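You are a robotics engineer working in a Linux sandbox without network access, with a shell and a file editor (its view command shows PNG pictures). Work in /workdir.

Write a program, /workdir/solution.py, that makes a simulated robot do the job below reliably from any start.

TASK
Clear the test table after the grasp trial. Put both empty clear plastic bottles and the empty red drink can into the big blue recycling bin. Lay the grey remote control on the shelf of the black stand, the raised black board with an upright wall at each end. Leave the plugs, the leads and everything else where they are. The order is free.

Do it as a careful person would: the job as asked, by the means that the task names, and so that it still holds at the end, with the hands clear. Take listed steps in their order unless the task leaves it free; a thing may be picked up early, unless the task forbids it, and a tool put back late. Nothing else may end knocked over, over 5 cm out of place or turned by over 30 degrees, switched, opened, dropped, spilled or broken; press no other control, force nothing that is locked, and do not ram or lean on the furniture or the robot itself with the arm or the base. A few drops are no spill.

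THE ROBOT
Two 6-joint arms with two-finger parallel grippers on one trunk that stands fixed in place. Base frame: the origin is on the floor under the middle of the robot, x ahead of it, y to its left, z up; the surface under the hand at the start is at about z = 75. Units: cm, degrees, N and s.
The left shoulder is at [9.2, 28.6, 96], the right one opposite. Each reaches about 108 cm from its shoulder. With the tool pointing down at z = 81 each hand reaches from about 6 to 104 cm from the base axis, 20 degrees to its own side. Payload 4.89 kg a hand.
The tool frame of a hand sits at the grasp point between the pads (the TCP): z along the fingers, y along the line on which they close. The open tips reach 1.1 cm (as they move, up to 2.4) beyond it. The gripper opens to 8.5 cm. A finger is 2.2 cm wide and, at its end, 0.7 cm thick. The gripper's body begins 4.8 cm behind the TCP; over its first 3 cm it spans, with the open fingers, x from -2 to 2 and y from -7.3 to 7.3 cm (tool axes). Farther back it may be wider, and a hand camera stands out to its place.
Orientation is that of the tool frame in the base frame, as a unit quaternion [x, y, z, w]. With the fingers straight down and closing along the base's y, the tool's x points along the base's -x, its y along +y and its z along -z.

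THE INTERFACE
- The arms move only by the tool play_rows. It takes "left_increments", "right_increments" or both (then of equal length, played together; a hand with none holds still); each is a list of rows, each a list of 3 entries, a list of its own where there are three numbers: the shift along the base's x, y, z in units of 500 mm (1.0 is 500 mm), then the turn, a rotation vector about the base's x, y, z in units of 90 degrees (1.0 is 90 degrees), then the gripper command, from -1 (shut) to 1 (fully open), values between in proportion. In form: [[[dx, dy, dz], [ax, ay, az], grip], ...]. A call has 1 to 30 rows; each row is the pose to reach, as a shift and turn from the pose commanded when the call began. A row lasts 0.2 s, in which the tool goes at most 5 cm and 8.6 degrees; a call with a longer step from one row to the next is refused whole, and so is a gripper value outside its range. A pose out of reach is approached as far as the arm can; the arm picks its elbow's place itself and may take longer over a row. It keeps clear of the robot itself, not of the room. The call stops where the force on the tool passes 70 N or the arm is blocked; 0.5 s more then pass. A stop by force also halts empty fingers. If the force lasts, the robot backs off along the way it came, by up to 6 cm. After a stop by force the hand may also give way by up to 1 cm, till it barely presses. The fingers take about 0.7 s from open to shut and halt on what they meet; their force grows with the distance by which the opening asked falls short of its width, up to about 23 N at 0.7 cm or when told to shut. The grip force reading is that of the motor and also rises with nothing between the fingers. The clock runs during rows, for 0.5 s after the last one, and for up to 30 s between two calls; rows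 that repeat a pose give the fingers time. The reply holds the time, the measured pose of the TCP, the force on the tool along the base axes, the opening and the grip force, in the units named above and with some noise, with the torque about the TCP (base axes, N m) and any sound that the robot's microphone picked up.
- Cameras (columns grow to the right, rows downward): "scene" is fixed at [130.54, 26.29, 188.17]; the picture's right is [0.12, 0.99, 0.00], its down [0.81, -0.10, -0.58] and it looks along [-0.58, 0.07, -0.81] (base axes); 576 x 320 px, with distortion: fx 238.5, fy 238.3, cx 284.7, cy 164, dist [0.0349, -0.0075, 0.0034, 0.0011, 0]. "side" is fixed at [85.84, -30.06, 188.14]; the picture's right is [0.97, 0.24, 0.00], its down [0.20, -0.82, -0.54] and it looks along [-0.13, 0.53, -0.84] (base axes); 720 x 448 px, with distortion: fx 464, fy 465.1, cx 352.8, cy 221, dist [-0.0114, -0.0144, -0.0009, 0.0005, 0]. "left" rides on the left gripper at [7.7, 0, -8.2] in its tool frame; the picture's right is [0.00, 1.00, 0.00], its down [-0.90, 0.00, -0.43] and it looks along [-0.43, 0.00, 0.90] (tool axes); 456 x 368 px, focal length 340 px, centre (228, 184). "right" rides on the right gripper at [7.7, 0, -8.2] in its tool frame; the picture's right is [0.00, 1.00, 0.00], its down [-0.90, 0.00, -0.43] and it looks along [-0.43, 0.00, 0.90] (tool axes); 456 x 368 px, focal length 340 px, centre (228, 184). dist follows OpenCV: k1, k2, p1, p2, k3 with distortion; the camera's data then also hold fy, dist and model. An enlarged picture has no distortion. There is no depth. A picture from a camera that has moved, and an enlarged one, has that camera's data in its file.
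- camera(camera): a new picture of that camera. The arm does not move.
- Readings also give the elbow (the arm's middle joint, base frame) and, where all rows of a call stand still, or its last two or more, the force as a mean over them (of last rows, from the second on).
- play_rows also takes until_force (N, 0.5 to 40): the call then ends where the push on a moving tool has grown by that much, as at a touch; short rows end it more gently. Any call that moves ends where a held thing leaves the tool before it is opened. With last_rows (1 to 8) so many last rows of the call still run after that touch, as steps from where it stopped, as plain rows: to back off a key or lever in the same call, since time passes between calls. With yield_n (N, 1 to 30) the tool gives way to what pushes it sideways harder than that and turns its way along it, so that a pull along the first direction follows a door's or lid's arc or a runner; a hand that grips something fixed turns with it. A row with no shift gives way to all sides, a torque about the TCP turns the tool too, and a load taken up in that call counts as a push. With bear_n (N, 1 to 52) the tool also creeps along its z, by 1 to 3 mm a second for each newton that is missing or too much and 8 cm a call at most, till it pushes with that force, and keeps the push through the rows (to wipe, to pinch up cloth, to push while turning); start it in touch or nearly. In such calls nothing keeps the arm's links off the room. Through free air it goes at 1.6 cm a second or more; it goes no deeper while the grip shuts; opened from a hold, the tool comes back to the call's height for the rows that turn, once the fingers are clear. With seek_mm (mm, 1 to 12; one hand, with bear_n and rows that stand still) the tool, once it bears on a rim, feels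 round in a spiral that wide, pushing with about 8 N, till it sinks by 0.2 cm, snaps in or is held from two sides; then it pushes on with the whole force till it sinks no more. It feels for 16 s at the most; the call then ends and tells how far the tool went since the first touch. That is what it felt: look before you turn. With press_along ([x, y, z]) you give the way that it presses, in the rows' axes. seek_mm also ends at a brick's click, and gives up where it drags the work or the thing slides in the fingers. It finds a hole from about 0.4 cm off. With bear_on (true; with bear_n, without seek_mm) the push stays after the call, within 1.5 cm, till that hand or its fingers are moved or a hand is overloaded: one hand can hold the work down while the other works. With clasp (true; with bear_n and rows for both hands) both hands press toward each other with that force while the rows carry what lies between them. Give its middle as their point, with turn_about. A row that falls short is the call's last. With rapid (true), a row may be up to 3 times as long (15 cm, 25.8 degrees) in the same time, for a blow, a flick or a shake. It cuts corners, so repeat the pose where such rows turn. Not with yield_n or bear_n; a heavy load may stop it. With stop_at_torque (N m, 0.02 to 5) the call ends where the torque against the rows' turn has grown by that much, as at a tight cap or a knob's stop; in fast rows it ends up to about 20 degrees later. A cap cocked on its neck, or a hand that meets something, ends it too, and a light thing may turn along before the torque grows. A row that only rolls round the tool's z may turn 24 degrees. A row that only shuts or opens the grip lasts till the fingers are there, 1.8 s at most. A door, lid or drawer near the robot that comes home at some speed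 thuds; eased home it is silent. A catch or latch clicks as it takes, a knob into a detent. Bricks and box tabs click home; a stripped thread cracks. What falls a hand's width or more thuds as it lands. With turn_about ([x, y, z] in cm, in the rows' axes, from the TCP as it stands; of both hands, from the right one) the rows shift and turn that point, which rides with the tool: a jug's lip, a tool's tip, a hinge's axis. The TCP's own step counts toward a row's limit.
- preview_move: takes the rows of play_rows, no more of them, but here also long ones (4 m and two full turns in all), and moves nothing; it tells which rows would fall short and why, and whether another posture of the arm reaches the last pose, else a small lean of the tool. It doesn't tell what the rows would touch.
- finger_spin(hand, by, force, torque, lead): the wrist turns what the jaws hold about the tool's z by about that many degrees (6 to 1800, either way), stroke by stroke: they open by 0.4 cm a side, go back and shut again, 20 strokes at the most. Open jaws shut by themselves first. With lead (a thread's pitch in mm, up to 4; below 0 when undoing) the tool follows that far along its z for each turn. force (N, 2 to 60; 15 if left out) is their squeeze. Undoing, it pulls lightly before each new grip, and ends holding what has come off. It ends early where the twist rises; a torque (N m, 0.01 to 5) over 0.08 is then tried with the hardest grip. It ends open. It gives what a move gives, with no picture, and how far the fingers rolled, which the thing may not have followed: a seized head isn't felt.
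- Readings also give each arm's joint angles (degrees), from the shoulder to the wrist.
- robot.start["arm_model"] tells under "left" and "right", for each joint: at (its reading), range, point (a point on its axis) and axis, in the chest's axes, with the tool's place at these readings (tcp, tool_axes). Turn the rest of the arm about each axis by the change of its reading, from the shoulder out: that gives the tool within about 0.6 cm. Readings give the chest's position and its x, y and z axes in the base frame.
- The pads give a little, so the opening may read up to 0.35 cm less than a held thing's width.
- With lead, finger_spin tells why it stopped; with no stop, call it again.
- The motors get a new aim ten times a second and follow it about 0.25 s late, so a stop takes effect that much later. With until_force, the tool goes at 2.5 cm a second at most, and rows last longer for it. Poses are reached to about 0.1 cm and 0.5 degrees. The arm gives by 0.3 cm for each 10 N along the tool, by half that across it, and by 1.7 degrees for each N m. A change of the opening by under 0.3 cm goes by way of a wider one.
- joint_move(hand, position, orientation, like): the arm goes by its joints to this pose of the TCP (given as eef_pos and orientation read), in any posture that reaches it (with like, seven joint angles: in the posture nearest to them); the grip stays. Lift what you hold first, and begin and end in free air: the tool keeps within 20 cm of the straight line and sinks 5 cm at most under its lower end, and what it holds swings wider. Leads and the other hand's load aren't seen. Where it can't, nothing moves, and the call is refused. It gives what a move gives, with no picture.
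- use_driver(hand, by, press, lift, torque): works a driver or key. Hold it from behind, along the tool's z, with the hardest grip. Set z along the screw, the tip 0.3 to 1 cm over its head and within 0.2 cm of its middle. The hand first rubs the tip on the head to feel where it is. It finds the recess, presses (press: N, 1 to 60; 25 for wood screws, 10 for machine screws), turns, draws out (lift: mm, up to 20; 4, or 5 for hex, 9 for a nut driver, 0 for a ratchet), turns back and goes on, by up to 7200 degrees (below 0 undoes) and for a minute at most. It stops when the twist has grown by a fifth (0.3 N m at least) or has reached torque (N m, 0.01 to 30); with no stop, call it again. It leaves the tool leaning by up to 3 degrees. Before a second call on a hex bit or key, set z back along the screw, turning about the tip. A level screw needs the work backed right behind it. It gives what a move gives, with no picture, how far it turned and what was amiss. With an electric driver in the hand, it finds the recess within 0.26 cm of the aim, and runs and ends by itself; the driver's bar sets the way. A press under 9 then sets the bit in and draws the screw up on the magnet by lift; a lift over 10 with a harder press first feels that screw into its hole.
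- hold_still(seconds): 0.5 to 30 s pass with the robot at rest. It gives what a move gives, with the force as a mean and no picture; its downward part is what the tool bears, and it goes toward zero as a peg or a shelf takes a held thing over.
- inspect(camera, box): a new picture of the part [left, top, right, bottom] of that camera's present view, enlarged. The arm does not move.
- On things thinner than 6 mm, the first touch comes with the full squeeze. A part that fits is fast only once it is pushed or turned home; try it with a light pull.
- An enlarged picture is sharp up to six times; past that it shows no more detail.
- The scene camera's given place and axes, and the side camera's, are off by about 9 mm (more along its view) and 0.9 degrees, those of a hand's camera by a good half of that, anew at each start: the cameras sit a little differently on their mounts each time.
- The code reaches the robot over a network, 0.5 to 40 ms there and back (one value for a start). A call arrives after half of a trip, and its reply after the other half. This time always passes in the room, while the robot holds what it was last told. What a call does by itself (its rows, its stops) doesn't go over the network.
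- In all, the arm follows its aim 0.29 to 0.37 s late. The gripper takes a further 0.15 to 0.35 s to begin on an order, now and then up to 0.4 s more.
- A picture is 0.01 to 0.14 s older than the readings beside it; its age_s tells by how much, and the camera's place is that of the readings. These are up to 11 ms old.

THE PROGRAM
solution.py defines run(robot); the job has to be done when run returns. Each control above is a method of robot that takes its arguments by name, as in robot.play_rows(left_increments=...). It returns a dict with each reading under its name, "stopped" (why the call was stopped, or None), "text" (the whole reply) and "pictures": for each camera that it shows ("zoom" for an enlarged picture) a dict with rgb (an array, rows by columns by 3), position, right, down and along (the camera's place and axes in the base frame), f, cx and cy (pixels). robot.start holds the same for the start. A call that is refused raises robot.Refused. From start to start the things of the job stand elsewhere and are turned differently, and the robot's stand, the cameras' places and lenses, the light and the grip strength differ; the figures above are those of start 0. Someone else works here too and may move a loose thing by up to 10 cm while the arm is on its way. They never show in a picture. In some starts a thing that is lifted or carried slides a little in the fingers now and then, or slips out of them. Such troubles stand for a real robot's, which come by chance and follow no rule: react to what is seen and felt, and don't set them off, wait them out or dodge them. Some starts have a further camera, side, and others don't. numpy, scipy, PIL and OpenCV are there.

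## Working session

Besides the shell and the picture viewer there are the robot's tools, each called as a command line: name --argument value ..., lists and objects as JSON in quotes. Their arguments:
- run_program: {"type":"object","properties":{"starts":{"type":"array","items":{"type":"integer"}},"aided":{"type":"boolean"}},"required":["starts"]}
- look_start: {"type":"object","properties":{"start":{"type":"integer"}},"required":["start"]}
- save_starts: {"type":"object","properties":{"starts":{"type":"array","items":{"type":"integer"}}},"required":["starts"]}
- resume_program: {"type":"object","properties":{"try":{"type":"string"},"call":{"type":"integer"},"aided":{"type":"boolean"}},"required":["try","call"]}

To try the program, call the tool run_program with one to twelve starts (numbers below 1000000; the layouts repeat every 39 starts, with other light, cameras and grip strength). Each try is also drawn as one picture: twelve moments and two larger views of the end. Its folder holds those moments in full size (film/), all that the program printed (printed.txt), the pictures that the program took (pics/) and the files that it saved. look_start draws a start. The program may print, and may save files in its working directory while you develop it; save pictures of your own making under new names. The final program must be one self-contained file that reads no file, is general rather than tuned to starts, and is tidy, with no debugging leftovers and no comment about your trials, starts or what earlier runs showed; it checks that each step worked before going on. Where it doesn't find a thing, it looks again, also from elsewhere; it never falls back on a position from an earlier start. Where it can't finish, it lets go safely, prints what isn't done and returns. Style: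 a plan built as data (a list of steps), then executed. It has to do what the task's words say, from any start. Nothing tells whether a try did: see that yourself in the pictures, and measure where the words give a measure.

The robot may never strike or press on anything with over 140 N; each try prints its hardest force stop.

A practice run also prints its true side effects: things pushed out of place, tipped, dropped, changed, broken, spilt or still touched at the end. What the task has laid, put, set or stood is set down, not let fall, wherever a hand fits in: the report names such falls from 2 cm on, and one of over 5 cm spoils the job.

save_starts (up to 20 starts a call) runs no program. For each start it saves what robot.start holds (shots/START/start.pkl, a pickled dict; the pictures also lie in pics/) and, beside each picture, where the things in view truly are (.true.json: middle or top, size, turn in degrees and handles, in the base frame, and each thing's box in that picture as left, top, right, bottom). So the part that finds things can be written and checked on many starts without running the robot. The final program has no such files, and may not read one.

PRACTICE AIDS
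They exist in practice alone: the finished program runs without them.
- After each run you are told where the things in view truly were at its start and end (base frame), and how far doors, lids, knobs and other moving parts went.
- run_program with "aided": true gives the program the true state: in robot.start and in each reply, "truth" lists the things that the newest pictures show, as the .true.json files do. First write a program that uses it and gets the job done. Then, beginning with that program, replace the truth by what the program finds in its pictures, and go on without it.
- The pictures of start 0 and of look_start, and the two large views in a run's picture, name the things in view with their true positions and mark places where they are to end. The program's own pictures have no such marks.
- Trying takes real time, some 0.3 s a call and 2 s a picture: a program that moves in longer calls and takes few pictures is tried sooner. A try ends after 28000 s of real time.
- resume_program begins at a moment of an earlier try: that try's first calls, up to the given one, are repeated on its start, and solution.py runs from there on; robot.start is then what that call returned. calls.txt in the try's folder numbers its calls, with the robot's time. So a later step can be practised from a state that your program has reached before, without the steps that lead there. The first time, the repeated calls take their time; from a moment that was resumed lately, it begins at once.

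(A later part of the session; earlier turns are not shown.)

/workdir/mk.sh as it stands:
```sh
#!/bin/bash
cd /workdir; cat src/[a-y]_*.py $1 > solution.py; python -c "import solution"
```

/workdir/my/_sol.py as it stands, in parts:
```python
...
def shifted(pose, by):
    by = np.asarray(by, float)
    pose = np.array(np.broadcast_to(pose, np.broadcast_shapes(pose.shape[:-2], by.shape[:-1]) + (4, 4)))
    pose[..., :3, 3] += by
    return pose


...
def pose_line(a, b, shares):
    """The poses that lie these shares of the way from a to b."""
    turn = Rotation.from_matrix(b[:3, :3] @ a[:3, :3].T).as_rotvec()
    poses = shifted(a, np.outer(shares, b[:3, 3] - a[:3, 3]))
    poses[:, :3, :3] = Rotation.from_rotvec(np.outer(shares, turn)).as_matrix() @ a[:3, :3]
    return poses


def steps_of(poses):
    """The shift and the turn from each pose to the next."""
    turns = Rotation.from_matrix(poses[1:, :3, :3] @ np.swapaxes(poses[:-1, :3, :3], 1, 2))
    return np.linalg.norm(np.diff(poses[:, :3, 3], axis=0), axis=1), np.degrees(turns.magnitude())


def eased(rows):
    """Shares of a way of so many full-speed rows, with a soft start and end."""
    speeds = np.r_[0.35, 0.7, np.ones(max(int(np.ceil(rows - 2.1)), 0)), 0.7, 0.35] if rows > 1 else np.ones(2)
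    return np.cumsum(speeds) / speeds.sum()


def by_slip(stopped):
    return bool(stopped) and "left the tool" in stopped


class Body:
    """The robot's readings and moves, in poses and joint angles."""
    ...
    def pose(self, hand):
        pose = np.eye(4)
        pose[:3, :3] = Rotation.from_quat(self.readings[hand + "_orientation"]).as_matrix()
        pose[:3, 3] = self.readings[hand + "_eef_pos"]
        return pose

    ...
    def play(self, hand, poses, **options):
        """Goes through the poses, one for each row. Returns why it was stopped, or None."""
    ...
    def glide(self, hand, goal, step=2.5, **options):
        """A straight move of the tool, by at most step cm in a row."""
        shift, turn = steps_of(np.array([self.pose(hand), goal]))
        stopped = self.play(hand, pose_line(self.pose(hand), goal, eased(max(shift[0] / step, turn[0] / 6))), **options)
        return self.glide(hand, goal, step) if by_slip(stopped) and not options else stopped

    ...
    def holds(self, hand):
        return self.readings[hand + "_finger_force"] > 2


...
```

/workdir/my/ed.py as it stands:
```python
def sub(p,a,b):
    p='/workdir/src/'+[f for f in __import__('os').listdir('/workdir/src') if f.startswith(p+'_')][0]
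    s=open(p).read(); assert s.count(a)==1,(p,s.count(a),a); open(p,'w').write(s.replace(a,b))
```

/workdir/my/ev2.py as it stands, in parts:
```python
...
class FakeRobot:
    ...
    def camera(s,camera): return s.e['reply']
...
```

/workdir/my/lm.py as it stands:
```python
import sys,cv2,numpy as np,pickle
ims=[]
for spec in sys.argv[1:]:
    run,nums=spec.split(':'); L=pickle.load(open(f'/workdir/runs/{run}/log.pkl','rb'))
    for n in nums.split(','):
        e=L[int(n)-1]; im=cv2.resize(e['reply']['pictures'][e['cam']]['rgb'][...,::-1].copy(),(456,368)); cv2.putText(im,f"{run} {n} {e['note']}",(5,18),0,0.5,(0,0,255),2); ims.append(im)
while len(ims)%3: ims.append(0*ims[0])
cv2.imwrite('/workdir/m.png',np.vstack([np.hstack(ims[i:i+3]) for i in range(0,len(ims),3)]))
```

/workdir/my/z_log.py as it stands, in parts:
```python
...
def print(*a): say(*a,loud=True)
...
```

```bash
cd /workdir; for f in runs/*/trace.txt; do grep -v "afar" $f | grep -B1 -A3 "left the tool" | cut -c1-105 | sed "s|^|$(basename $(dirname $f)) |" | grep -vE "slipped out|^[^ ]* --" ; done | sed 's/stopped in //; s/the held thing left the tool.*//' | head -130
```

```text
018_start45 186 p29   relay l t0 2.4 2.3
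018_start45 210 p30 STOP row 7 (left hand): 
018_start45 219 p32 exam bottle[83.2,20.2,78.2]-110 err 0.1 0d t90
018_start45 219 p32   direct l t44 2.2 2.0
018_start45 396 p47   direct r t12 2.4 2.1
018_start45 426 p48 STOP row 19 (right hand): 
018_start45 430 p49 search remote[101.4,11.7,76.0]37 err 0.2 -0d t0 | bottle[60.8,28.2,78.2]-73 err 0.6 0d t90
018_start45 437 p51 exam bottle[61.4,28.3,78.2]-73 err 0.1 1d t90
018_start52 350 p40   direct r t32 2.3 1.8
018_start52 383 p41 STOP row 15 (right hand): 
018_start52 384 p41 touch 1.6 0.2
018_start52 396 p42 search remote[82.6,14.9,101.6]85 err 0.5 -0d t0
018_start54 479 p58   direct r t40 2.2 2.0
018_start54 507 p59 STOP row 13 (right hand): 
018_start54 510 p59 touch 1.7 0.2
018_start54 521 p60 search remote[82.6,14.3,101.6]84 err 0.3 0d t0
022_start1 68 p23   direct l t24 2.4 1.8
022_start1 86 p24 STOP row 7 (left hand): 
022_start1 92 p24 DROP can [ 49.  16. 101.]
022_start1 95 p25 search remote[106.3,-31.0,76.0]76 err 0.6 -0d t0 | bottle[82.9,-19.5,78.2]-111 err 0.3 -0d t90 | b
022_start1 99 p27   relay l t15 2.4 2.4
022_start1 125 p28 STOP row 15 (left hand): 
022_start1 130 p29 search remote[106.3,-31.0,76.0]76 err 0.6 -0d t0 | bottle[82.9,-19.5,78.2]-111 err 0.3 -0d t90 | 
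022_start1 134 p31 exam can[45.3,24.2,78.3]154 err 0.3 0d t90
023_start23 205 p29   relay l t15 1.6 2.4
023_start23 219 p30 STOP row 2 (left hand): 
023_start23 247 p32 exam can[53.7,31.8,81.1]S err 0.4 0d t180
023_start23 247 p32   direct l t24 2.4 1.6
023_start23 304 p35 bin[33.9,-3.2,75.0]S err 0.5 0d t0
025_start0 62 p20   direct l t24 y-0.00 o3 1.6 1.8
025_start0 83 p21 STOP row 2 (left hand): 
025_start0 129 p23 bin[35.1,29.0,75.0]S err 0.2 0d t0
025_start0 133 p24 exam bottle[69.5,5.1,78.2]148 err 0.1 -0d t90
025_start0 133 p24 WALL (21.6, np.float64(0.9608947567109354)) True
026_start0 66 p20   direct l t24 y-0.00 o3 1.6 1.8
026_start0 87 p21 STOP row 2 (left hand): 
026_start0 133 p23 bin[35.1,28.9,75.0]S err 0.2 0d t0
026_start0 137 p24 exam bottle[69.5,5.1,78.2]148 err 0.1 -0d t90
026_start0 137 p24 WALL (20.4, np.float64(0.9428240167047441)) True
026_start22 167 p30   direct l t24 y0.00 o3 2.2 1.8
026_start22 192 p31 STOP row 23 (left hand): 
026_start22 196 p32 search remote[102.0,-31.2,76.0]38 err 0.2 -1d t0 | bottle[83.1,-24.6,78.2]-110 err 0.1 0d t90 | b
026_start22 199 p34 exam can[26.8,27.1,78.3]146 err 0.1 1d t90
026_start22 740 p71 STOP row 1 (right hand): 
026_start22 746 p72 search remote[99.7,-32.5,76.0]19 err 0.3 1d t0
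026_start22 749 p74 exam remote[99.8,-32.5,76.0]19 err 0.3 1d t0
026_start22 749 p74   direct r t24 y0.00 o-1 2.3 2.0
026_start3 265 p33   reach_to_lay r t28 y-0.47 o-7 1.0 2.2
026_start3 285 p34 STOP row 4 (right hand): 
026_start3 287 p34 STOP row 2 (right hand): 
026_start3 288 p34 STOP row 2 (right hand): 
026_start3 289 p34 STOP row 2 (right hand): 
026_start3 291 p34 STOP row 2 (right hand): 
026_start3 292 p34 STOP row 2 (right hand): 
026_start3 293 p34 STOP row 2 (right hand): 
026_start3 295 p34 STOP row 2 (right hand): 
026_start3 296 p34 STOP row 2 (right hand): 
026_start3 298 p34 STOP row 2 (right hand): 
026_start3 299 p34 STOP row 2 (right hand): 
026_start3 300 p34 STOP row 2 (right hand): 
026_start3 302 p34 STOP row 2 (right hand): 
026_start3 303 p34 STOP row 2 (right hand): 
026_start3 304 p34 STOP row 2 (right hand): 
026_start3 306 p34 STOP row 2 (right hand): 
026_start3 307 p34 STOP row 2 (right hand): 
026_start3 309 p34 STOP row 2 (right hand): 
026_start3 310 p34 STOP row 2 (right hand): 
026_start3 311 p34 STOP row 2 (right hand): 
026_start3 313 p34 STOP row 2 (right hand): 
026_start3 314 p34 STOP row 2 (right hand): 
026_start3 315 p34 STOP row 2 (right hand): 
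026_start3 317 p34 STOP row 2 (right hand): 
026_start3 318 p34 STOP row 2 (right hand): 
026_start3 320 p34 STOP row 2 (right hand): 
026_start3 321 p34 STOP row 2 (right hand): 
026_start3 322 p34 STOP row 2 (right hand): 
026_start3 324 p34 STOP row 2 (right hand): 
026_start3 325 p34 STOP row 2 (right hand): 
026_start3 326 p34 STOP row 2 (right hand): 
026_start3 328 p34 STOP row 2 (right hand): 
026_start3 329 p34 STOP row 2 (right hand): 
026_start3 331 p34 STOP row 2 (right hand): 
026_start3 332 p34 STOP row 2 (right hand): 
026_start3 334 p34 STOP row 2 (right hand): 
026_start3 335 p34 STOP row 2 (right hand): 
026_start3 337 p34 STOP row 2 (right hand): 
026_start3 338 p34 STOP row 2 (right hand): 
026_start3 340 p34 STOP row 2 (right hand): 
026_start3 341 p34 STOP row 2 (right hand): 
026_start3 342 p34 STOP row 2 (right hand): 
026_start3 344 p34 STOP row 2 (right hand): 
026_start3 345 p34 STOP row 2 (right hand): 
026_start3 347 p34 STOP row 2 (right hand): 
026_start3 348 p34 STOP row 2 (right hand): 
026_start3 350 p34 STOP row 2 (right hand): 
026_start3 351 p34 STOP row 2 (right hand): 
026_start3 352 p34 STOP row 2 (right hand): 
026_start3 354 p34 STOP row 2 (right hand): 
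026_start3 355 p34 STOP row 2 (right hand): 
026_start3 357 p34 STOP row 2 (right hand): 
026_start3 375 p34 touch 1.3 7.9
026_start3 384 p36 exam bottle[54.1,31.3,78.2]140 err 0.1 0d t90
026_start3 384 p36   reach_onto_table l t0 y0.00 o9 2.3 2.3
027_start22 68 p20   direct r t24 y0.00 o3 2.1 1.8
027_start22 100 p25 STOP row 2 (right hand): 
027_start22 144 p30 bin[32.7,-2.0,75.0]S err 0.3 0d t0
027_start22 149 p31 exam bottle[69.2,-39.9,78.2]149 err 0.2 0d t90
027_start22 149 p32   reach_onto_table r t0 y0.00 o9 2.3 2.3
028_start11 173 p47   direct l t24 y0.00 o3 2.4 2.1
028_start11 199 p49 STOP row 14 (left hand): 
028_start11 215 p53 search remote[97.8,-35.1,76.0]69 err 0.3 1d t0 | bottle[83.0,-24.9,78.2]-110 err 0.3 0d t90 | bot
028_start11 219 p54 exam can[41.6,23.3,78.3]-72 err 0.3 -1d t90
028_start16 277 p57   reach_onto_table r t15 y0.00 o9 2.3 1.9
028_start16 312 p62 STOP row 7 (right hand): 
028_start16 326 p65 exam bottle[83.1,20.4,78.2]-110 err 0.1 1d t90
028_start16 326 p66 NUDGE plan bottle [8.  0.5]
028_start16 832 p158   direct l t32 y0.00 o1 2.4 2.2
028_start16 850 p160 STOP row 7 (left hand): 
028_start16 856 p161 search remote[101.7,8.2,76.0]160 err 0.0 -1d t0
028_start16 866 p162 exam remote[101.7,8.2,76.0]160 err 0.0 -1d t0
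028_start22 402 p89   direct r t44 y0.00 o10 2.2 1.8
028_start22 425 p91 STOP row 8 (right hand): 
028_start22 433 p92 search remote[102.0,-31.2,76.0]38 err 0.2 -0d t0 | bottle[82.6,-25.8,78.2]-111 err 0.3 1d t90
028_start22 437 p93 exam bottle[82.7,-25.9,78.2]-111 err 0.2 1d t90
```

```bash
cd /workdir; for s in 69 70 82; do echo "== $s"; awk 'BEGIN{p=0} {d=$2-p; p=$2; printf "%s:%s%.1f ", $1, substr($4,1,1), d} END{print ""}' runs/045_start$s/calls.txt | tr ' ' '\n' | tail -85 | tr '\n' ' '; echo; ls runs/045_start$s/pics | grep png | grep -v zoom | tail -12 | tr '\n' ' '; echo; done
```

```text
== 69
207:p1.5 208:p1.9 209:p3.7 210:p4.8 211:p3.3 212:p1.5 213:c0.0 214:i0.1 215:p4.8 216:p5.7 217:i0.0 218:p6.5 219:c0.0 220:i0.2 221:i0.8 222:p2.4 223:p4.9 224:p2.1 225:c0.0 226:i0.1 227:p3.2 228:p3.1 229:i0.0 230:c0.1 231:p4.0 232:p1.9 233:p1.4 234:p1.1 235:p6.7 236:p5.5 237:p1.1 238:p1.5 239:p1.9 240:p1.9 241:p1.4 242:p3.6 243:p1.7 244:c0.0 245:i0.1 246:p7.1 247:p2.1 248:p2.5 249:c0.0 250:i0.3 251:p4.1 252:p4.9 253:i0.0 254:p3.2 255:i0.0 256:c0.1 257:p4.8 258:p2.3 259:h1.0 260:p1.7 261:p2.1 262:p4.1 263:p2.7 264:p4.0 265:p1.6 266:c0.1 267:p5.4 268:c0.0 269:i0.1 270:p1.9 271:p3.1 272:i0.0 273:c0.1 274:p4.2 275:p2.1 276:p1.7 277:p1.1 278:p6.6 279:p5.5 280:p1.1 281:p1.5 282:p1.7 283:p1.9 284:p1.4 285:p4.1 286:p2.4 287:p1.7 288:c0.1 289:i0.1 290:p6.4  
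232_right.png 252_right.png 258_right.png 265_right.png 270_right.png 285_right.png 290_right.png 298_right.png 309_right.png 311_right.png 316_right.png 332_right.png 
== 70
189:p6.1 190:p2.8 191:i0.0 192:p6.7 193:p6.6 194:p3.1 195:p1.4 196:p1.8 197:p3.6 198:p2.5 199:p1.6 200:c0.0 201:i0.1 202:p6.8 203:p2.4 204:i0.0 205:p3.7 206:i0.0 207:p3.7 208:c0.0 209:i0.0 210:p6.5 211:i2.2 212:p6.7 213:p1.8 214:i0.0 215:p6.7 216:p1.8 217:i0.0 218:p6.7 219:p1.4 220:i0.0 221:c0.1 222:p3.9 223:p4.8 224:p1.0 225:p1.6 226:i0.4 227:p2.7 228:i0.0 229:p3.3 230:i0.0 231:p5.8 232:i0.0 233:p5.0 234:p2.0 235:c0.0 236:i0.2 237:i1.9 238:p2.7 239:i0.0 240:p2.5 241:i0.0 242:p4.9 243:i0.0 244:p4.5 245:i0.0 246:c0.1 247:p4.7 248:p2.2 249:h1.0 250:p1.6 251:p2.2 252:i0.3 253:p2.3 254:i0.0 255:p2.1 256:i0.0 257:p2.4 258:i0.0 259:p2.2 260:i0.0 261:p4.3 262:p1.6 263:i0.3 264:p2.7 265:i0.0 266:p2.6 267:i0.0 268:p1.9 269:p4.0 270:p1.6 271:c0.0 272:p5.5  
138_right.png 168_right.png 178_left.png 206_left.png 211_right.png 218_right.png 237_right.png 245_right.png 260_right.png 275_right.png 286_right.png 313_right.png 
== 82
170:i0.2 171:p6.5 172:i1.3 173:p6.8 174:p1.2 175:i0.0 176:p6.6 177:i0.0 178:p5.4 179:i0.0 180:p5.4 181:i0.0 182:c0.1 183:p4.0 184:p4.9 185:p1.1 186:p1.7 187:i0.2 188:p3.0 189:i0.1 190:p3.0 191:i0.0 192:p2.6 193:i0.0 194:p2.6 195:p1.9 196:c0.0 197:i0.1 198:i1.9 199:p4.6 200:i0.1 201:p4.5 202:i0.0 203:p5.4 204:i0.0 205:p2.5 206:i0.0 207:c0.2 208:p4.7 209:p2.4 210:h1.0 211:p1.8 212:p3.0 213:p1.1 214:i0.3 215:p2.0 216:p2.1 217:p3.1 218:p1.7 219:c0.0 220:p2.9 221:c0.0 222:i0.2 223:p6.2 224:p2.3 225:i0.0 226:c0.1 227:p5.0 228:p1.7 229:h1.0 230:p1.7 231:p2.1 232:p2.9 233:p2.3 234:p2.1 235:i0.0 236:p2.0 237:i0.1 238:p2.0 239:i0.0 240:p3.8 241:p3.5 242:p1.7 243:p1.9 244:p1.5 245:i0.3 246:p2.4 247:i0.0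 248:p2.5 249:p2.1 250:p2.7 251:c0.0 252:p6.9 253:p0.9  
167_left.png 171_right.png 178_right.png 199_right.png 205_right.png 220_right.png 235_right.png 247_right.png 260_right.png 262_right.png 267_right.png 294_right.png 
```

```bash
cd /workdir; cmp solution.py my/solution_045.py && cat > solution.py <<'X'
def run(robot):
    h=max(('left','right'),key=lambda h:robot.start[h+'_finger_force']); r=robot.start
    def show(r):
        p=robot.camera(camera=h)
        t=[t for t in p.get('truth',[]) if t['name']=='remote control']
        print(r[h+'_eef_pos'],r[h+'_opening'],r[h+'_finger_force'],r[h+'_ft_force'],r['stopped'],[(u['centre'],u['tilt'],u['foot_top_z']) for u in t])
    print(h,r[h+'_orientation']); show(r)
X
```

```text
(no output)
```

resume_program --try "045_start70" --call 260 --aided true

```text
start 70: the program ran to its end; ended at 520 s after 1 calls; force stops 0; side effects: remote is still touched; picture: runs/047_start70/film.png
truly, at the start (base frame, cm): water bottle middle [69.4, -34.9, 78.1], turned -121.0 degrees; recycling bin middle [31.4, -5.9, 88.5], turned 93.0 degrees; water bottle middle [83.1, -19.7, 78.1], turned -21.0 degrees; drink can middle [46.8, 12.2, 81.1], turned -163.0 degrees; remote control middle [100.4, -28.5, 75.9], turned 69.0 degrees; black stand shelf top [96.8, 14.8, 100.6], turned -90.0 degrees
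truly, at the end (base frame, cm): water bottle middle [34.8, -31.2, 85.1], turned -48.0 degrees; recycling bin middle [31.4, -5.9, 88.5], turned 93.0 degrees; water bottle middle [32.8, -0.7, 85.5], turned 120.0 degrees; drink can middle [27.2, -7.2, 81.5], turned 58.0 degrees; remote control middle [81.7, 11.3, 109.3], turned 59.0 degrees; black stand shelf top [96.8, 14.8, 100.6], turned -90.0 degrees; remote page two button middle [82.8, 10.8, 110.2], slid to -0.0 (shut 0.0, open 0.1); remote page one button middle [80.8, 12.0, 110.2], slid to -0.0 (shut 0.0, open 0.1); remote page four button middle [81.5, 8.7, 110.3], slid to -0.0 (shut 0.0, open 0.1); remote page three button middle [79.5, 9.8, 110.3], slid to -0.0 (shut 0.0, open 0.1); remote dimmer button middle [84.0, 13.0, 110.2], slid to -0.0 (shut 0.0, open 0.1); remote brighter button middle [82.1, 14.1, 110.2], slid to -0.0 (shut 0.0, open 0.1); remote power button middle [84.8, 16.5, 110.2], slid to -0.0 (shut 0.0, open 0.1); hook-up wire middle [99.3, 0.9, 83.8]; hook-up wire middle [98.1, 0.0, 82.0]; hook-up wire middle [98.2, -0.5, 81.7]
truly, parts that move: rail carriage slides from 0 (shut) to 90 (open) mm: 0 at the start, 0 to 0 on the way, 0 at the end; remote page one button slides from 0 (shut) to 1 (open) mm: -0 at the start, -0 to -0 on the way, -0 at the end; remote brighter button slides from 0 (shut) to 1 (open) mm: -0 at the start, -0 to -0 on the way, -0 at the end; remote page two button slides from 0 (shut) to 1 (open) mm: -0 at the start, -0 to -0 on the way, -0 at the end; remote power button slides from 0 (shut) to 1 (open) mm: -0 at the start, -0 to -0 on the way, -0 at the end; remote dimmer button slides from 0 (shut) to 1 (open) mm: -0 at the start, -0 to -0 on the way, -0 at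 the end; remote page four button slides from 0 (shut) to 1 (open) mm: -0 at the start, -0 to -0 on the way, -0 at the end; remote page three button slides from 0 (shut) to 1 (open) mm: -0 at the start, -0 to -0 on the way, -0 at the end
right [-0.489, 0.848, 0.105, 0.177]
[81.47, 10.89, 111.02] 5.31 22.3 [0.1, 0.4, -0.8] None [([81.7, 11.3, 109.3], 1, [108.3, 110.3])]
```

```bash
cd /workdir; cat src/[a-c]_*.py - > solution.py <<'X'
def run(robot):
    b=Body(robot); h='right'; b.grip[h]=4.57
    def show(s):
        r=b.readings; p=robot.camera(camera=h)
        t=[t for t in p.get('truth',[]) if t['name']=='remote control']
        print(r['time_s'],r[h+'_eef_pos'],r[h+'_opening'],r[h+'_finger_force'],r[h+'_ft_force'],s,[(u['centre'],u['tilt'],u['foot_top_z']) for u in t])
    P=b.pose(h); goal=shifted(P,-5*Z+3*P[:3,2])
    show(b.glide(h,shifted(goal,1.5*Z),step=0.5,until_force=4))
    show(b.glide(h,shifted(goal,-0.8*Z),step=0.15,until_force=2.5))
X
```

```text
(no output)
```

resume_program --try "045_start70" --call 260 --aided true

```text
start 70: the program ran to its end; ended at 527 s after 4 calls; force stops 0; side effects: remote is still touched; picture: runs/048_start70/film.png
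truly, at the start (base frame, cm): water bottle middle [69.4, -34.9, 78.1], turned -121.0 degrees; recycling bin middle [31.4, -5.9, 88.5], turned 93.0 degrees; water bottle middle [83.1, -19.7, 78.1], turned -21.0 degrees; drink can middle [46.8, 12.2, 81.1], turned -163.0 degrees; remote control middle [100.4, -28.5, 75.9], turned 69.0 degrees; black stand shelf top [96.8, 14.8, 100.6], turned -90.0 degrees
truly, at the end (base frame, cm): water bottle middle [34.8, -31.2, 85.1], turned -48.0 degrees; recycling bin middle [31.4, -5.9, 88.5], turned 93.0 degrees; water bottle middle [32.8, -0.7, 85.5], turned 120.0 degrees; drink can middle [27.2, -7.2, 81.5], turned 58.0 degrees; remote control middle [82.3, 12.4, 101.6], turned 59.0 degrees; black stand shelf top [96.8, 14.8, 100.6], turned -90.0 degrees; remote page two button middle [83.3, 11.9, 102.5], slid to -0.0 (shut 0.0, open 0.1); remote page one button middle [81.3, 13.0, 102.5], slid to -0.0 (shut 0.0, open 0.1); remote page four button middle [82.0, 9.7, 102.5], slid to -0.0 (shut 0.0, open 0.1); remote page three button middle [80.0, 10.9, 102.5], slid to -0.0 (shut 0.0, open 0.1); remote dimmer button middle [84.6, 14.0, 102.5], slid to -0.0 (shut 0.0, open 0.1); remote brighter button middle [82.6, 15.2, 102.5], slid to -0.0 (shut 0.0, open 0.1); remote power button middle [85.3, 17.5, 102.5], slid to -0.0 (shut 0.0, open 0.1); hook-up wire middle [99.3, 0.9, 83.8]; hook-up wire middle [98.1, 0.0, 82.0]; hook-up wire middle [98.2, -0.5, 81.7]
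truly, parts that move: remote page two button slides from 0 (shut) to 1 (open) mm: -0 at the start, -0 to -0 on the way, -0 at the end; remote page one button slides from 0 (shut) to 1 (open) mm: -0 at the start, -0 to -0 on the way, -0 at the end; remote page four button slides from 0 (shut) to 1 (open) mm: -0 at the start, -0 to -0 on the way, -0 at the end; remote page three button slides from 0 (shut) to 1 (open) mm: -0 at the start, -0 to -0 on the way, -0 at the end; remote dimmer button slides from 0 (shut) to 1 (open) mm: -0 at the start, -0 to -0 on the way, -0 at the end; remote brighter button slides from 0 (shut) to 1 (open) mm: -0 at the start, -0 to -0 on the way, -0 at the end; remote power button slides from 0 (shut) to 1 (open) mm: -0 at the start, -0 to -0 on the way, -0 at the end
523.8 [82.04, 11.83, 104.9] 5.31 21.6 [0.4, -0.2, -0.7] None [([82.3, 12.3, 103.2], 1, [102.1, 104.2])]
527.4 [82.01, 11.94, 103.27] 5.31 21.5 [-0.8, -0.4, 0.6] stopped in row 15 (right hand): the force on the tool changed by as much as was asked; the commanded pose now lies on the row's line, as far along as the tool got [([82.3, 12.4, 101.6], 0, [100.6, 102.5])]
```

```bash
cd /workdir; python - <<'E'
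import sys; sys.path.insert(0,'my')
from ed import sub
sub('c','''        """A straight move of the tool, by at most step cm in a row."""
        shift, turn = steps_of(np.array([self.pose(hand), goal]))
        stopped = self.play(hand, pose_line(self.pose(hand), goal, eased(max(shift[0] / step, turn[0] / 6))), **options)
        return self.glide(hand, goal, step) if by_slip(stopped) and not options else stopped
''','''        """A straight move of the tool, by at most step cm in a row. A feeling move ends where the held thing is lost."""
        for _ in range(100):
            shift, turn = steps_of(np.array([self.pose(hand), goal]))
            stopped = self.play(hand, pose_line(self.pose(hand), goal, eased(max(shift[0] / step, turn[0] / 6))), **options)
            if not by_slip(stopped) or options and not self.holds(hand):
                break
        return stopped
''')
E
cat my/z_drop.py; cat my/z_wall.py
```

```text
import os,time
DR=np.random.default_rng(int(time.time()*1000)%2**31)
TODROP={k:1 for k in ('can','bottle','remote')}
_carry=Worker.carry; _sweep=Body.sweep; ARM=[None]
def carry(s,kind,t):
    ARM[0]=(kind,t.place.hand) if TODROP[kind]>0 else None
    try: return _carry(s,kind,t)
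    finally: ARM[0]=None
def sweep(s,hand,a,b,**k):
    if not ARM[0] or ARM[0][1]!=hand or DR.random()>np.linalg.norm((b-a)*SWEEP)/50: return _sweep(s,hand,a,b,**k)
    kind=ARM[0][0]; ARM[0]=None; TODROP[kind]-=1
    _sweep(s,hand,a,a+DR.uniform(0.1,0.9)*(b-a),**k)
    s.set_grip(hand,FULL_OPENING)
    print('DROP',kind,s.pose(hand)[:3,3].round())
    return 'the held thing left the tool'
Worker.carry,Body.sweep=carry,sweep

def park_bottles(s):
    sy=s.world.stand[1,3]; sx=s.world.stand[0,3]; by=s.world.bin[1]
    far=by-28 if by>-20 else by+28
    goals=[((20.4,far),90),((sx-27-3.3-1.0,sy-2),90)]
    for t,(spot,yaw) in zip(s.waiting('bottle'),goals):
        s.examine(t)
        def dest(world,hand,kind,held,width,tried=()):
            poses=frame(np.r_[spot,TABLE+3.2],level(np.array([yaw,yaw+180.,yaw+5,yaw+175])),Z)
            rolls=np.array([turned(r*X) for r in (0,-15,15,-28,28,-38,38)])
            return best_place(world,hand,kind,held,width+1.3,(poses[:,None]@rolls).reshape(-1,4,4),(4,6))
        m=plan_transfer(s.at_rest(),t,plan_picks(s.at_rest(),t,awkward_grasps),dest)
        print('WALL',spot,bool(m))
        if m:
            s.take(t,m.grasp,m.pick); reach=s.carry('bottle',m); s.release(reach.hand,reach.opening,-8*reach.goal[:3,2])
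            p=reach.goal@m.grasp.held; s.world.things.append(Thing('bottle',frame(p[:3,3],p[:3,0],Z)))
def desc(p):
    if not p: return 'none'
    if isinstance(p,Swing): return f'swing {p.pick.hand[0]} {p.pick.score:.1f}'
    return (p.destination.func.__name__+' ' if isinstance(p.destination,partial) else 'direct ')+f"{p.pick.hand[0]} t{np.degrees(np.arccos(-p.pick.goal[2,2])):.0f} y{p.pick.goal[2,1]:.2f} o{np.linalg.inv(p.grasp.held)[0,3]:.0f} {p.pick.score:.1f} {p.place.score:.1f}"
PLAN.insert(5,Step('wall',park_bottles))
```

```bash
cd /workdir; ./mk.sh "my/z_log.py my/z_drop.py"
```

```text
(no output)
```

run_program --starts '[5,9,14,21,33,37]' --aided true

```text
start 5: the program ran to its end; ended at 690 s after 320 calls; force stops 0; side effects: none; picture: runs/049_start5/film.png
truly, at the start (base frame, cm): water bottle middle [69.4, -34.9, 78.1], turned -121.0 degrees; recycling bin middle [32.1, -0.9, 88.5], turned 83.0 degrees; water bottle middle [83.1, -19.7, 78.1], turned -21.0 degrees; drink can middle [56.1, 21.3, 81.1], turned -26.0 degrees; remote control middle [105.4, -31.1, 75.9], turned 73.0 degrees; black stand shelf top [96.8, 14.8, 100.6], turned -90.0 degrees
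truly, at the end (base frame, cm): water bottle middle [33.5, -5.6, 85.5], turned 147.0 degrees; recycling bin middle [32.1, -0.9, 88.5], turned 83.0 degrees; water bottle middle [35.7, 2.8, 85.5], turned 105.0 degrees; drink can middle [26.9, 0.5, 81.5], turned -31.0 degrees; remote control middle [82.7, 14.9, 101.5], turned 84.0 degrees; black stand shelf top [96.8, 14.8, 100.6], turned -90.0 degrees
truly, parts that move: remote page one button slides from 0 (shut) to 1 (open) mm: -0 at the start, -0 to -0 on the way, -0 at the end; remote brighter button slides from 0 (shut) to 1 (open) mm: -0 at the start, -0 to -0 on the way, -0 at the end; turntable run button slides from 0 (shut) to 2 (open) mm: -0 at the start, -0 to -0 on the way, -0 at the end; remote page three button slides from 0 (shut) to 1 (open) mm: -0 at the start, -0 to -0 on the way, -0 at the end; remote page four button slides from 0 (shut) to 1 (open) mm: -0 at the start, -0 to -0 on the way, -0 at the end; remote page two button slides from 0 (shut) to 1 (open) mm: -0 at the start, -0 to -0 on the way, -0 at the end; remote dimmer button slides from 0 (shut) to 1 (open) mm: -0 at the start, -0 to -0 on the way, -0 at the end; remote power button slides from 0 (shut) to 1 (open) mm: -0 at the start, -0 to -0 on the way, -0 at the end
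23 p6 mount 5 0.85
27 p8 mount 6 0.85
31 p10 mount 7 0.85
35 p13 mount 8 0.85
80 p24 mount 9 0.84
98 p25 DROP can [57. 15. 99.]
98 p25 the can slipped out of the fingers; trying again
101 p26 mount 10 0.84
107 p28 mount 11 0.84
210 p47 mount 12 0.84
266 p51 mount 13 0.84
272 p53 mount 14 0.84
302 p56 DROP bottle [ 56. -31.  90.]
302 p56 the bottle slipped out of the fingers; trying again
307 p57 mount 15 0.84
371 p62 mount 16 0.84
690 p112 All is done.

start 9: the program ran to its end; ended at 1061 s after 473 calls; force stops 0; side effects: none; picture: runs/049_start9/film.png
truly, at the start (base frame, cm): water bottle middle [69.4, -4.9, 78.1], turned -121.0 degrees; recycling bin middle [32.4, 28.3, 88.5], turned 164.0 degrees; water bottle middle [83.1, 10.3, 78.1], turned -21.0 degrees; drink can middle [25.4, 60.0, 81.1], turned -109.0 degrees; remote control middle [95.4, -8.0, 75.9], turned 5.0 degrees; black stand shelf top [96.8, 44.8, 100.6], turned -90.0 degrees
truly, at the end (base frame, cm): water bottle middle [36.5, 25.1, 85.5], turned -177.0 degrees; recycling bin middle [31.9, 28.1, 88.5], turned 169.0 degrees; water bottle middle [31.5, 33.3, 85.5], turned -150.0 degrees; drink can middle [27.4, 25.7, 81.5], turned -75.0 degrees; remote control middle [82.2, 44.9, 101.5], turned 72.0 degrees; black stand shelf top [96.8, 44.8, 100.6], turned -90.0 degrees
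truly, parts that move: rail carriage slides from 0 (shut) to 90 (open) mm: 0 at the start, 0 to 0 on the way, 0 at the end; remote page three button slides from 0 (shut) to 1 (open) mm: -0 at the start, -0 to -0 on the way, -0 at the end; remote page one button slides from 0 (shut) to 1 (open) mm: -0 at the start, -0 to -0 on the way, -0 at the end; remote brighter button slides from 0 (shut) to 1 (open) mm: -0 at the start, -0 to -0 on the way, -0 at the end; remote page two button slides from 0 (shut) to 1 (open) mm: -0 at the start, -0 to -0 on the way, -0 at the end; arm supply main switch turns from 0 (shut) to 90 (open) degrees: 0 at the start, 0 to 0 on the way, 0 at the end; arm supply start button slides from 0 (shut) to 2 (open) mm: -0 at the start, -0 to -0 on the way, -0 at the end; turntable run button slides from 0 (shut) to 2 (open) mm: -0 at the start, -0 to -0 on the way, -0 at the end
155 p32 DROP can [28. 59. 94.]
155 p32 the can slipped out of the fingers; trying again
344 p64 DROP bottle [ 49. -10.  95.]
344 p64 the bottle slipped out of the fingers; trying again
821 p128 DROP remote [82. -8. 89.]
821 p128 the remote slipped out of the fingers; trying again
925 p138 the remote slipped out of the fingers; trying again
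976 p143 the remote slipped out of the fingers; trying again
1060 p150 All is done.

start 14: the program ran to its end; ended at 1273 s after 571 calls; force stops 0; side effects: remote was dropped, not set down; remote control was let fall 28 cm into its place; picture: runs/049_start14/film.png
truly, at the start (base frame, cm): water bottle middle [69.4, -34.9, 78.1], turned -121.0 degrees; recycling bin middle [31.1, -4.3, 88.5], turned 88.0 degrees; water bottle middle [83.1, -19.7, 78.1], turned -21.0 degrees; drink can middle [28.4, 25.6, 81.1], turned -6.0 degrees; remote control middle [100.7, -28.5, 75.9], turned -66.0 degrees; black stand shelf top [96.8, 14.8, 100.6], turned -90.0 degrees
truly, at the end (base frame, cm): water bottle middle [27.7, -7.9, 85.5], turned -72.0 degrees; recycling bin middle [31.3, -4.2, 88.5], turned 83.0 degrees; water bottle middle [36.3, -5.7, 85.5], turned 15.0 degrees; drink can middle [30.3, 0.9, 81.5], turned -93.0 degrees; remote control middle [93.8, -9.0, 76.8], turned 14.0 degrees; black stand shelf top [96.8, 14.8, 100.6], turned -90.0 degrees
truly, parts that move: rail carriage slides from 0 (shut) to 90 (open) mm: 0 at the start, 0 to 0 on the way, 0 at the end; remote page four button slides from 0 (shut) to 1 (open) mm: -0 at the start, -0 to -0 on the way, -0 at the end; remote page two button slides from 0 (shut) to 1 (open) mm: -0 at the start, -0 to -0 on the way, -0 at the end; remote power button slides from 0 (shut) to 1 (open) mm: -0 at the start, -0 to -0 on the way, -0 at the end; remote page three button slides from 0 (shut) to 1 (open) mm: -0 at the start, -0 to -0 on the way, -0 at the end; remote dimmer button slides from 0 (shut) to 1 (open) mm: -0 at the start, -0 to -0 on the way, -0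 at the end; remote page one button slides from 0 (shut) to 1 (open) mm: -0 at the start, -0 to -0 on the way, -0 at the end; remote brighter button slides from 0 (shut) to 1 (open) mm: -0 at the start, -0 to -0 on the way, -0 at the end
105 p29 DROP can [ 31.  14. 115.]
105 p29 the can slipped out of the fingers; trying again
201 p45 the can slipped out of the fingers; trying again
318 p62 DROP bottle [ 58. -26.  91.]
318 p62 the bottle slipped out of the fingers; trying again
415 p75 the bottle slipped out of the fingers; trying again
694 p119 DROP remote [ 94.  -9. 106.]
694 p119 the remote slipped out of the fingers; trying again
733 p131 the remote is out of reach; trying again
760 p137 the remote is out of reach; trying again
788 p143 the remote is out of reach; trying again
815 p149 the remote is out of reach; trying again
843 p155 the remote is out of reach; trying again
870 p161 the remote is out of reach; trying again
908 p167 the remote is out of reach; trying again
944 p174 the remote is out of reach; trying again
979 p180 the remote is out of reach; trying again
1014 p186 the remote is out of reach; trying again
1050 p192 the remote is out of reach; trying again
1082 p198 the remote is out of reach; trying again
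1115 p204 the remote is out of reach; trying again
1145 p210 the remote is out of reach; trying again
1172 p216 the remote is out of reach; trying again
1198 p222 the remote is out of reach; trying again
1227 p228 the remote is out of reach; trying again
1260 p234 the remote is out of reach; trying again
1273 p234 Not done: lay the remote on the shelf (the remote is out of reach)

start 21: the program ran to its end; ended at 884 s after 421 calls; force stops 0; side effects: none; picture: runs/049_start21/film.png
truly, at the start (base frame, cm): water bottle middle [69.4, -64.9, 78.1], turned -121.0 degrees; recycling bin middle [32.0, -48.9, 88.5], turned -92.0 degrees; water bottle middle [83.1, -49.7, 78.1], turned -21.0 degrees; drink can middle [47.8, 6.0, 81.1], turned -39.0 degrees; remote control middle [98.3, -60.9, 75.9], turned 81.0 degrees; black stand shelf top [96.7, -15.2, 100.6], turned -90.0 degrees
truly, at the end (base frame, cm): water bottle middle [34.5, -53.4, 85.5], turned -47.0 degrees; recycling bin middle [32.1, -48.6, 88.5], turned -94.0 degrees; water bottle middle [27.0, -48.4, 85.5], turned 158.0 degrees; drink can middle [34.9, -44.3, 81.5], turned -98.0 degrees; remote control middle [84.3, -5.2, 101.5], turned -1.0 degrees; black stand shelf top [96.7, -15.2, 100.6], turned -90.0 degrees
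truly, parts that move: turntable run button slides from 0 (shut) to 2 (open) mm: -0 at the start, -0 to -0 on the way, -0 at the end; rail carriage slides from 0 (shut) to 90 (open) mm: 0 at the start, 0 to 0 on the way, 0 at the end; remote brighter button slides from 0 (shut) to 1 (open) mm: -0 at the start, -0 to -0 on the way, -0 at the end; remote power button slides from 0 (shut) to 1 (open) mm: -0 at the start, -0 to 0.2 on the way, -0 at the end; remote page one button slides from 0 (shut) to 1 (open) mm: -0 at the start, -0 to -0 on the way, -0 at the end; remote page three button slides from 0 (shut) to 1 (open) mm: -0 at the start, -0 to -0 on the way, -0 at the end; remote page two button slides from 0 (shut) to 1 (open) mm: -0 at the start, -0 to -0 on the way, -0 at the end; remote dimmer button slides from 0 (shut) to 1 (open) mm: -0 at the start, -0 to -0 on the way, -0 at the end
87 p20 DROP can [ 54.  -6. 103.]
87 p20 the can slipped out of the fingers; trying again
310 p54 DROP bottle [ 37. -69. 109.]
310 p54 the bottle slipped out of the fingers; trying again
720 p113 DROP remote [ 92. -37. 106.]
720 p113 the remote slipped out of the fingers; trying again
726 p114 search remote[103.0,-40.1,76.0]29 err 9.1 10d t177
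782 p120 takeover True right [ 52. -39.  97.] 37.1 5.3
884 p129 All is done.

start 33: the program ran to its end; ended at 698 s after 336 calls; force stops 0; side effects: none; picture: runs/049_start33/film.png
truly, at the start (base frame, cm): water bottle middle [69.4, -4.9, 78.1], turned -121.0 degrees; recycling bin middle [37.6, 50.8, 88.5], turned 90.0 degrees; water bottle middle [83.1, 10.3, 78.1], turned -21.0 degrees; drink can middle [62.8, 37.8, 81.1], turned -177.0 degrees; remote control middle [100.6, -0.6, 75.9], turned 98.0 degrees; black stand shelf top [96.8, 44.8, 100.6], turned -90.0 degrees
truly, at the end (base frame, cm): water bottle middle [43.0, 52.7, 85.5], turned 177.0 degrees; recycling bin middle [37.6, 50.8, 88.5], turned 90.0 degrees; water bottle middle [33.4, 53.4, 85.5], turned -180.0 degrees; drink can middle [39.1, 46.1, 81.5], turned -143.0 degrees; remote control middle [93.9, 45.2, 101.5], turned 145.0 degrees; black stand shelf top [96.8, 44.8, 100.6], turned -90.0 degrees
truly, parts that move: remote power button slides from 0 (shut) to 1 (open) mm: -0 at the start, -0 to -0 on the way, -0 at the end; remote brighter button slides from 0 (shut) to 1 (open) mm: -0 at the start, -0 to -0 on the way, -0 at the end; remote page one button slides from 0 (shut) to 1 (open) mm: -0 at the start, -0 to -0 on the way, -0 at the end; turntable run button slides from 0 (shut) to 2 (open) mm: -0 at the start, -0 to -0 on the way, -0 at the end; remote page three button slides from 0 (shut) to 1 (open) mm: -0 at the start, -0 to -0 on the way, -0 at the end; remote dimmer button slides from 0 (shut) to 1 (open) mm: -0 at the start, -0 to -0 on the way, -0 at the end; remote page two button slides from 0 (shut) to 1 (open) mm: -0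 at the start, -0 to -0 on the way, -0 at the end; remote page four button slides from 0 (shut) to 1 (open) mm: -0 at the start, -0 to -0 on the way, -0 at the end
116 p26 DROP can [60. 36. 93.]
116 p26 the can slipped out of the fingers; trying again
377 p66 DROP bottle [ 43.  52. 127.]
377 p66 the bottle slipped out of the fingers; trying again
599 p99 the remote slipped out of the fingers; trying again
616 p104 the remote seems to have been moved; trying again
651 p107 DROP remote [ 91.  -5. 101.]
651 p107 the remote slipped out of the fingers; trying again
686 p113 the remote slipped out of the fingers; trying again
698 p114 All is done.

start 37: the program ran to its end; ended at 1141 s after 448 calls; force stops 0; side effects: remote was dropped, not set down; remote control was let fall 27 cm into its place; picture: runs/049_start37/film.png
truly, at the start (base frame, cm): water bottle middle [69.4, -34.9, 78.1], turned -121.0 degrees; recycling bin middle [31.1, -9.6, 88.5], turned -72.0 degrees; water bottle middle [83.1, -19.7, 78.1], turned -21.0 degrees; drink can middle [38.0, 25.0, 81.1], turned 5.0 degrees; remote control middle [98.8, -29.6, 75.9], turned -80.0 degrees; black stand shelf top [96.8, 14.8, 100.6], turned -90.0 degrees
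truly, at the end (base frame, cm): water bottle middle [32.1, -4.5, 85.5], turned -94.0 degrees; recycling bin middle [30.2, -9.3, 88.5], turned -79.0 degrees; water bottle middle [32.8, -13.5, 85.5], turned -22.0 degrees; drink can middle [24.6, -9.6, 81.5], turned 45.0 degrees; remote control middle [92.2, -8.3, 76.8], turned 9.0 degrees; black stand shelf top [96.8, 14.8, 100.6], turned -90.0 degrees
truly, parts that move: turntable run button slides from 0 (shut) to 2 (open) mm: -0 at the start, -0 to -0 on the way, -0 at the end; remote page four button slides from 0 (shut) to 1 (open) mm: -0 at the start, -0 to -0 on the way, -0 at the end; remote page two button slides from 0 (shut) to 1 (open) mm: -0 at the start, -0 to -0 on the way, -0 at the end; remote page three button slides from 0 (shut) to 1 (open) mm: -0 at the start, -0 to -0 on the way, -0 at the end; rail carriage slides from 0 (shut) to 90 (open) mm: 0 at the start, 0 to 0 on the way, 0 at the end; remote dimmer button slides from 0 (shut) to 1 (open) mm: -0 at the start, -0 to -0 on the way, -0 at the end; remote page one button slides from 0 (shut) to 1 (open) mm: -0 at the start, -0 to -0 on the way, -0 at the end; remote brighter button slides from 0 (shut) to 1 (open) mm: -0 at the start, -0 to -0 on the way, -0 at the end
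79 p20 DROP can [38. 24. 95.]
79 p20 the can slipped out of the fingers; trying again
246 p38 DROP bottle [ 53. -32.  91.]
246 p38 the bottle slipped out of the fingers; trying again
576 p89 DROP remote [ 92.  -7. 107.]
576 p89 the remote slipped out of the fingers; trying again
602 p95 the remote is out of reach; trying again
634 p99 the remote is out of reach; trying again
666 p103 the remote is out of reach; trying again
697 p107 the remote is out of reach; trying again
725 p111 the remote is out of reach; trying again
752 p115 the remote is out of reach; trying again
818 p125 the remote is out of reach; trying again
845 p129 the remote is out of reach; trying again
879 p133 the remote is out of reach; trying again
910 p137 the remote is out of reach; trying again
940 p141 the remote is out of reach; trying again
972 p145 the remote is out of reach; trying again
1006 p149 the remote is out of reach; trying again
1034 p153 the remote is out of reach; trying again
1062 p157 the remote is out of reach; trying again
1088 p161 the remote is out of reach; trying again
1110 p165 the remote is out of reach; trying again
1132 p169 the remote is out of reach; trying again
1140 p169 Not done: lay the remote on the shelf (the remote is out of reach)
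```

```bash
cd /workdir; for s in 9 14 33; do echo == $s; grep -v "afar" runs/049_start$s/trace.txt | grep -B1 -A4 -E "left the tool|DROP bottle" | cut -c1-150 | sed 's/stopped in //; s/the held thing left the tool.*//' | grep -v "slipped out"; done; grep -v afar runs/049_start14/trace.txt | awk '$1>=690 && $1<=765' | cut -c1-140;  python my/lm.py 049_start14:122,124,125 049_start37:91,92,93 && echo ok
```

```text
== 9
309 p58   reach_onto_table l t0 y0.00 o9 2.4 2.3
344 p64 DROP bottle [ 49. -10.  95.]
356 p68 exam bottle[83.2,10.3,78.2]-111 err 0.1 -0d t90
356 p69   reach_onto_table l t0 y0.00 o9 2.2 2.3
437 p77 exam bottle[53.2,36.8,85.2]S err 0.1 0d t0
--
886 p136   direct l t24 y0.00 o2 2.4 1.3
924 p138 STOP row 7 (left hand): 
931 p139 search remote[33.9,-34.8,76.0]119 err 0.1 0d t0
946 p140 exam remote[33.8,-34.8,76.0]119 err 0.1 0d t0
946 p141   direct l t24 y-0.00 o2 2.4 1.3
975 p143 STOP row 7 (left hand): 
982 p144 search remote[33.3,-33.9,76.0]118 err 0.1 -1d t0
995 p145 exam remote[33.2,-33.9,76.0]118 err 0.1 -1d t0
995 p146   direct l t24 y0.00 o2 2.4 1.3
== 14
178 p42   reach_onto_table r t15 y0.00 o2 2.3 2.4
200 p45 STOP row 7 (right hand): 
207 p47 search remote[100.8,-28.4,76.0]114 err 0.1 0d t0 | bottle[83.2,-19.7,78.2]-110 err 0.1 0d t90 | bottle[69.6,-34.8,78.2]149 err 0.2 0d t90 | ca
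210 p48 exam can[22.2,6.9,81.1]S err 0.1 0d t0
210 p49   direct r t24 y0.00 o3 2.3 1.8
--
278 p58   reach_onto_table l t15 y0.00 o9 2.4 2.2
318 p62 DROP bottle [ 58. -26.  91.]
327 p64 exam bottle[83.1,-19.6,78.2]-110 err 0.1 0d t90
340 p67 bin[31.7,-30.2,75.0]S err 0.1 0d t0
383 p71 bin[31.5,-4.3,75.0]S err 0.2 0d t0
--
391 p73   direct r t44 y-0.00 o10 2.0 2.4
414 p75 STOP row 7 (right hand): 
422 p76 search remote[100.8,-28.4,76.0]114 err 0.1 0d t0 | bottle[60.7,-35.5,78.2]91 err 0.1 -1d t90 | bottle[83.3,-21.7,78.2]-109 err 0.5 -0d t90
426 p77 exam bottle[60.7,-35.5,78.2]91 err 0.1 -1d t90
426 p78   direct l t44 y0.00 o10 2.3 2.2
== 33
341 p60   direct l t12 y0.00 o10 2.4 2.3
377 p66 DROP bottle [ 43.  52. 127.]
388 p67 exam bottle[83.2,10.2,78.2]-110 err 0.1 0d t90
388 p68   direct l t44 y0.00 o10 2.1 2.0
455 p73 bin[37.7,51.0,75.0]S err 0.2 0d t0
--
576 p97   direct l t32 y-0.00 o1 2.4 2.2
598 p99 STOP row 7 (left hand): 
604 p100 search remote[97.5,-4.0,76.0]157 err 0.1 0d t0
608 p101 exam remote[97.4,-4.2,76.0]157 err 0.1 0d t0
608 p102   direct l t32 y0.00 o1 2.4 2.2
--
687 p113 STOP row 1 (left hand): 
692 p114 search remote[94.3,45.2,101.6]144 err 0.4 -1d t0
698 p114 All is done.
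694 p119 DROP remote [ 94.  -9. 106.]
694 p119 the remote slipped out of the fingers; trying again
706 p123 search remote[93.8,-10.0,76.0]2 err 1.0 -12d t7
726 p128 exam remote[93.4,-9.1,76.0]12 err 0.4 -2d t7
733 p131 bin[31.2,-4.1,75.0]S err 0.2 0d t0
733 p131 the remote is out of reach; trying again
751 p133 exam remote[93.8,-9.0,76.0]12 err 0.0 -1d t7
760 p137 bin[31.2,-4.1,75.0]S err 0.2 0d t0
760 p137 the remote is out of reach; trying again
ok
```

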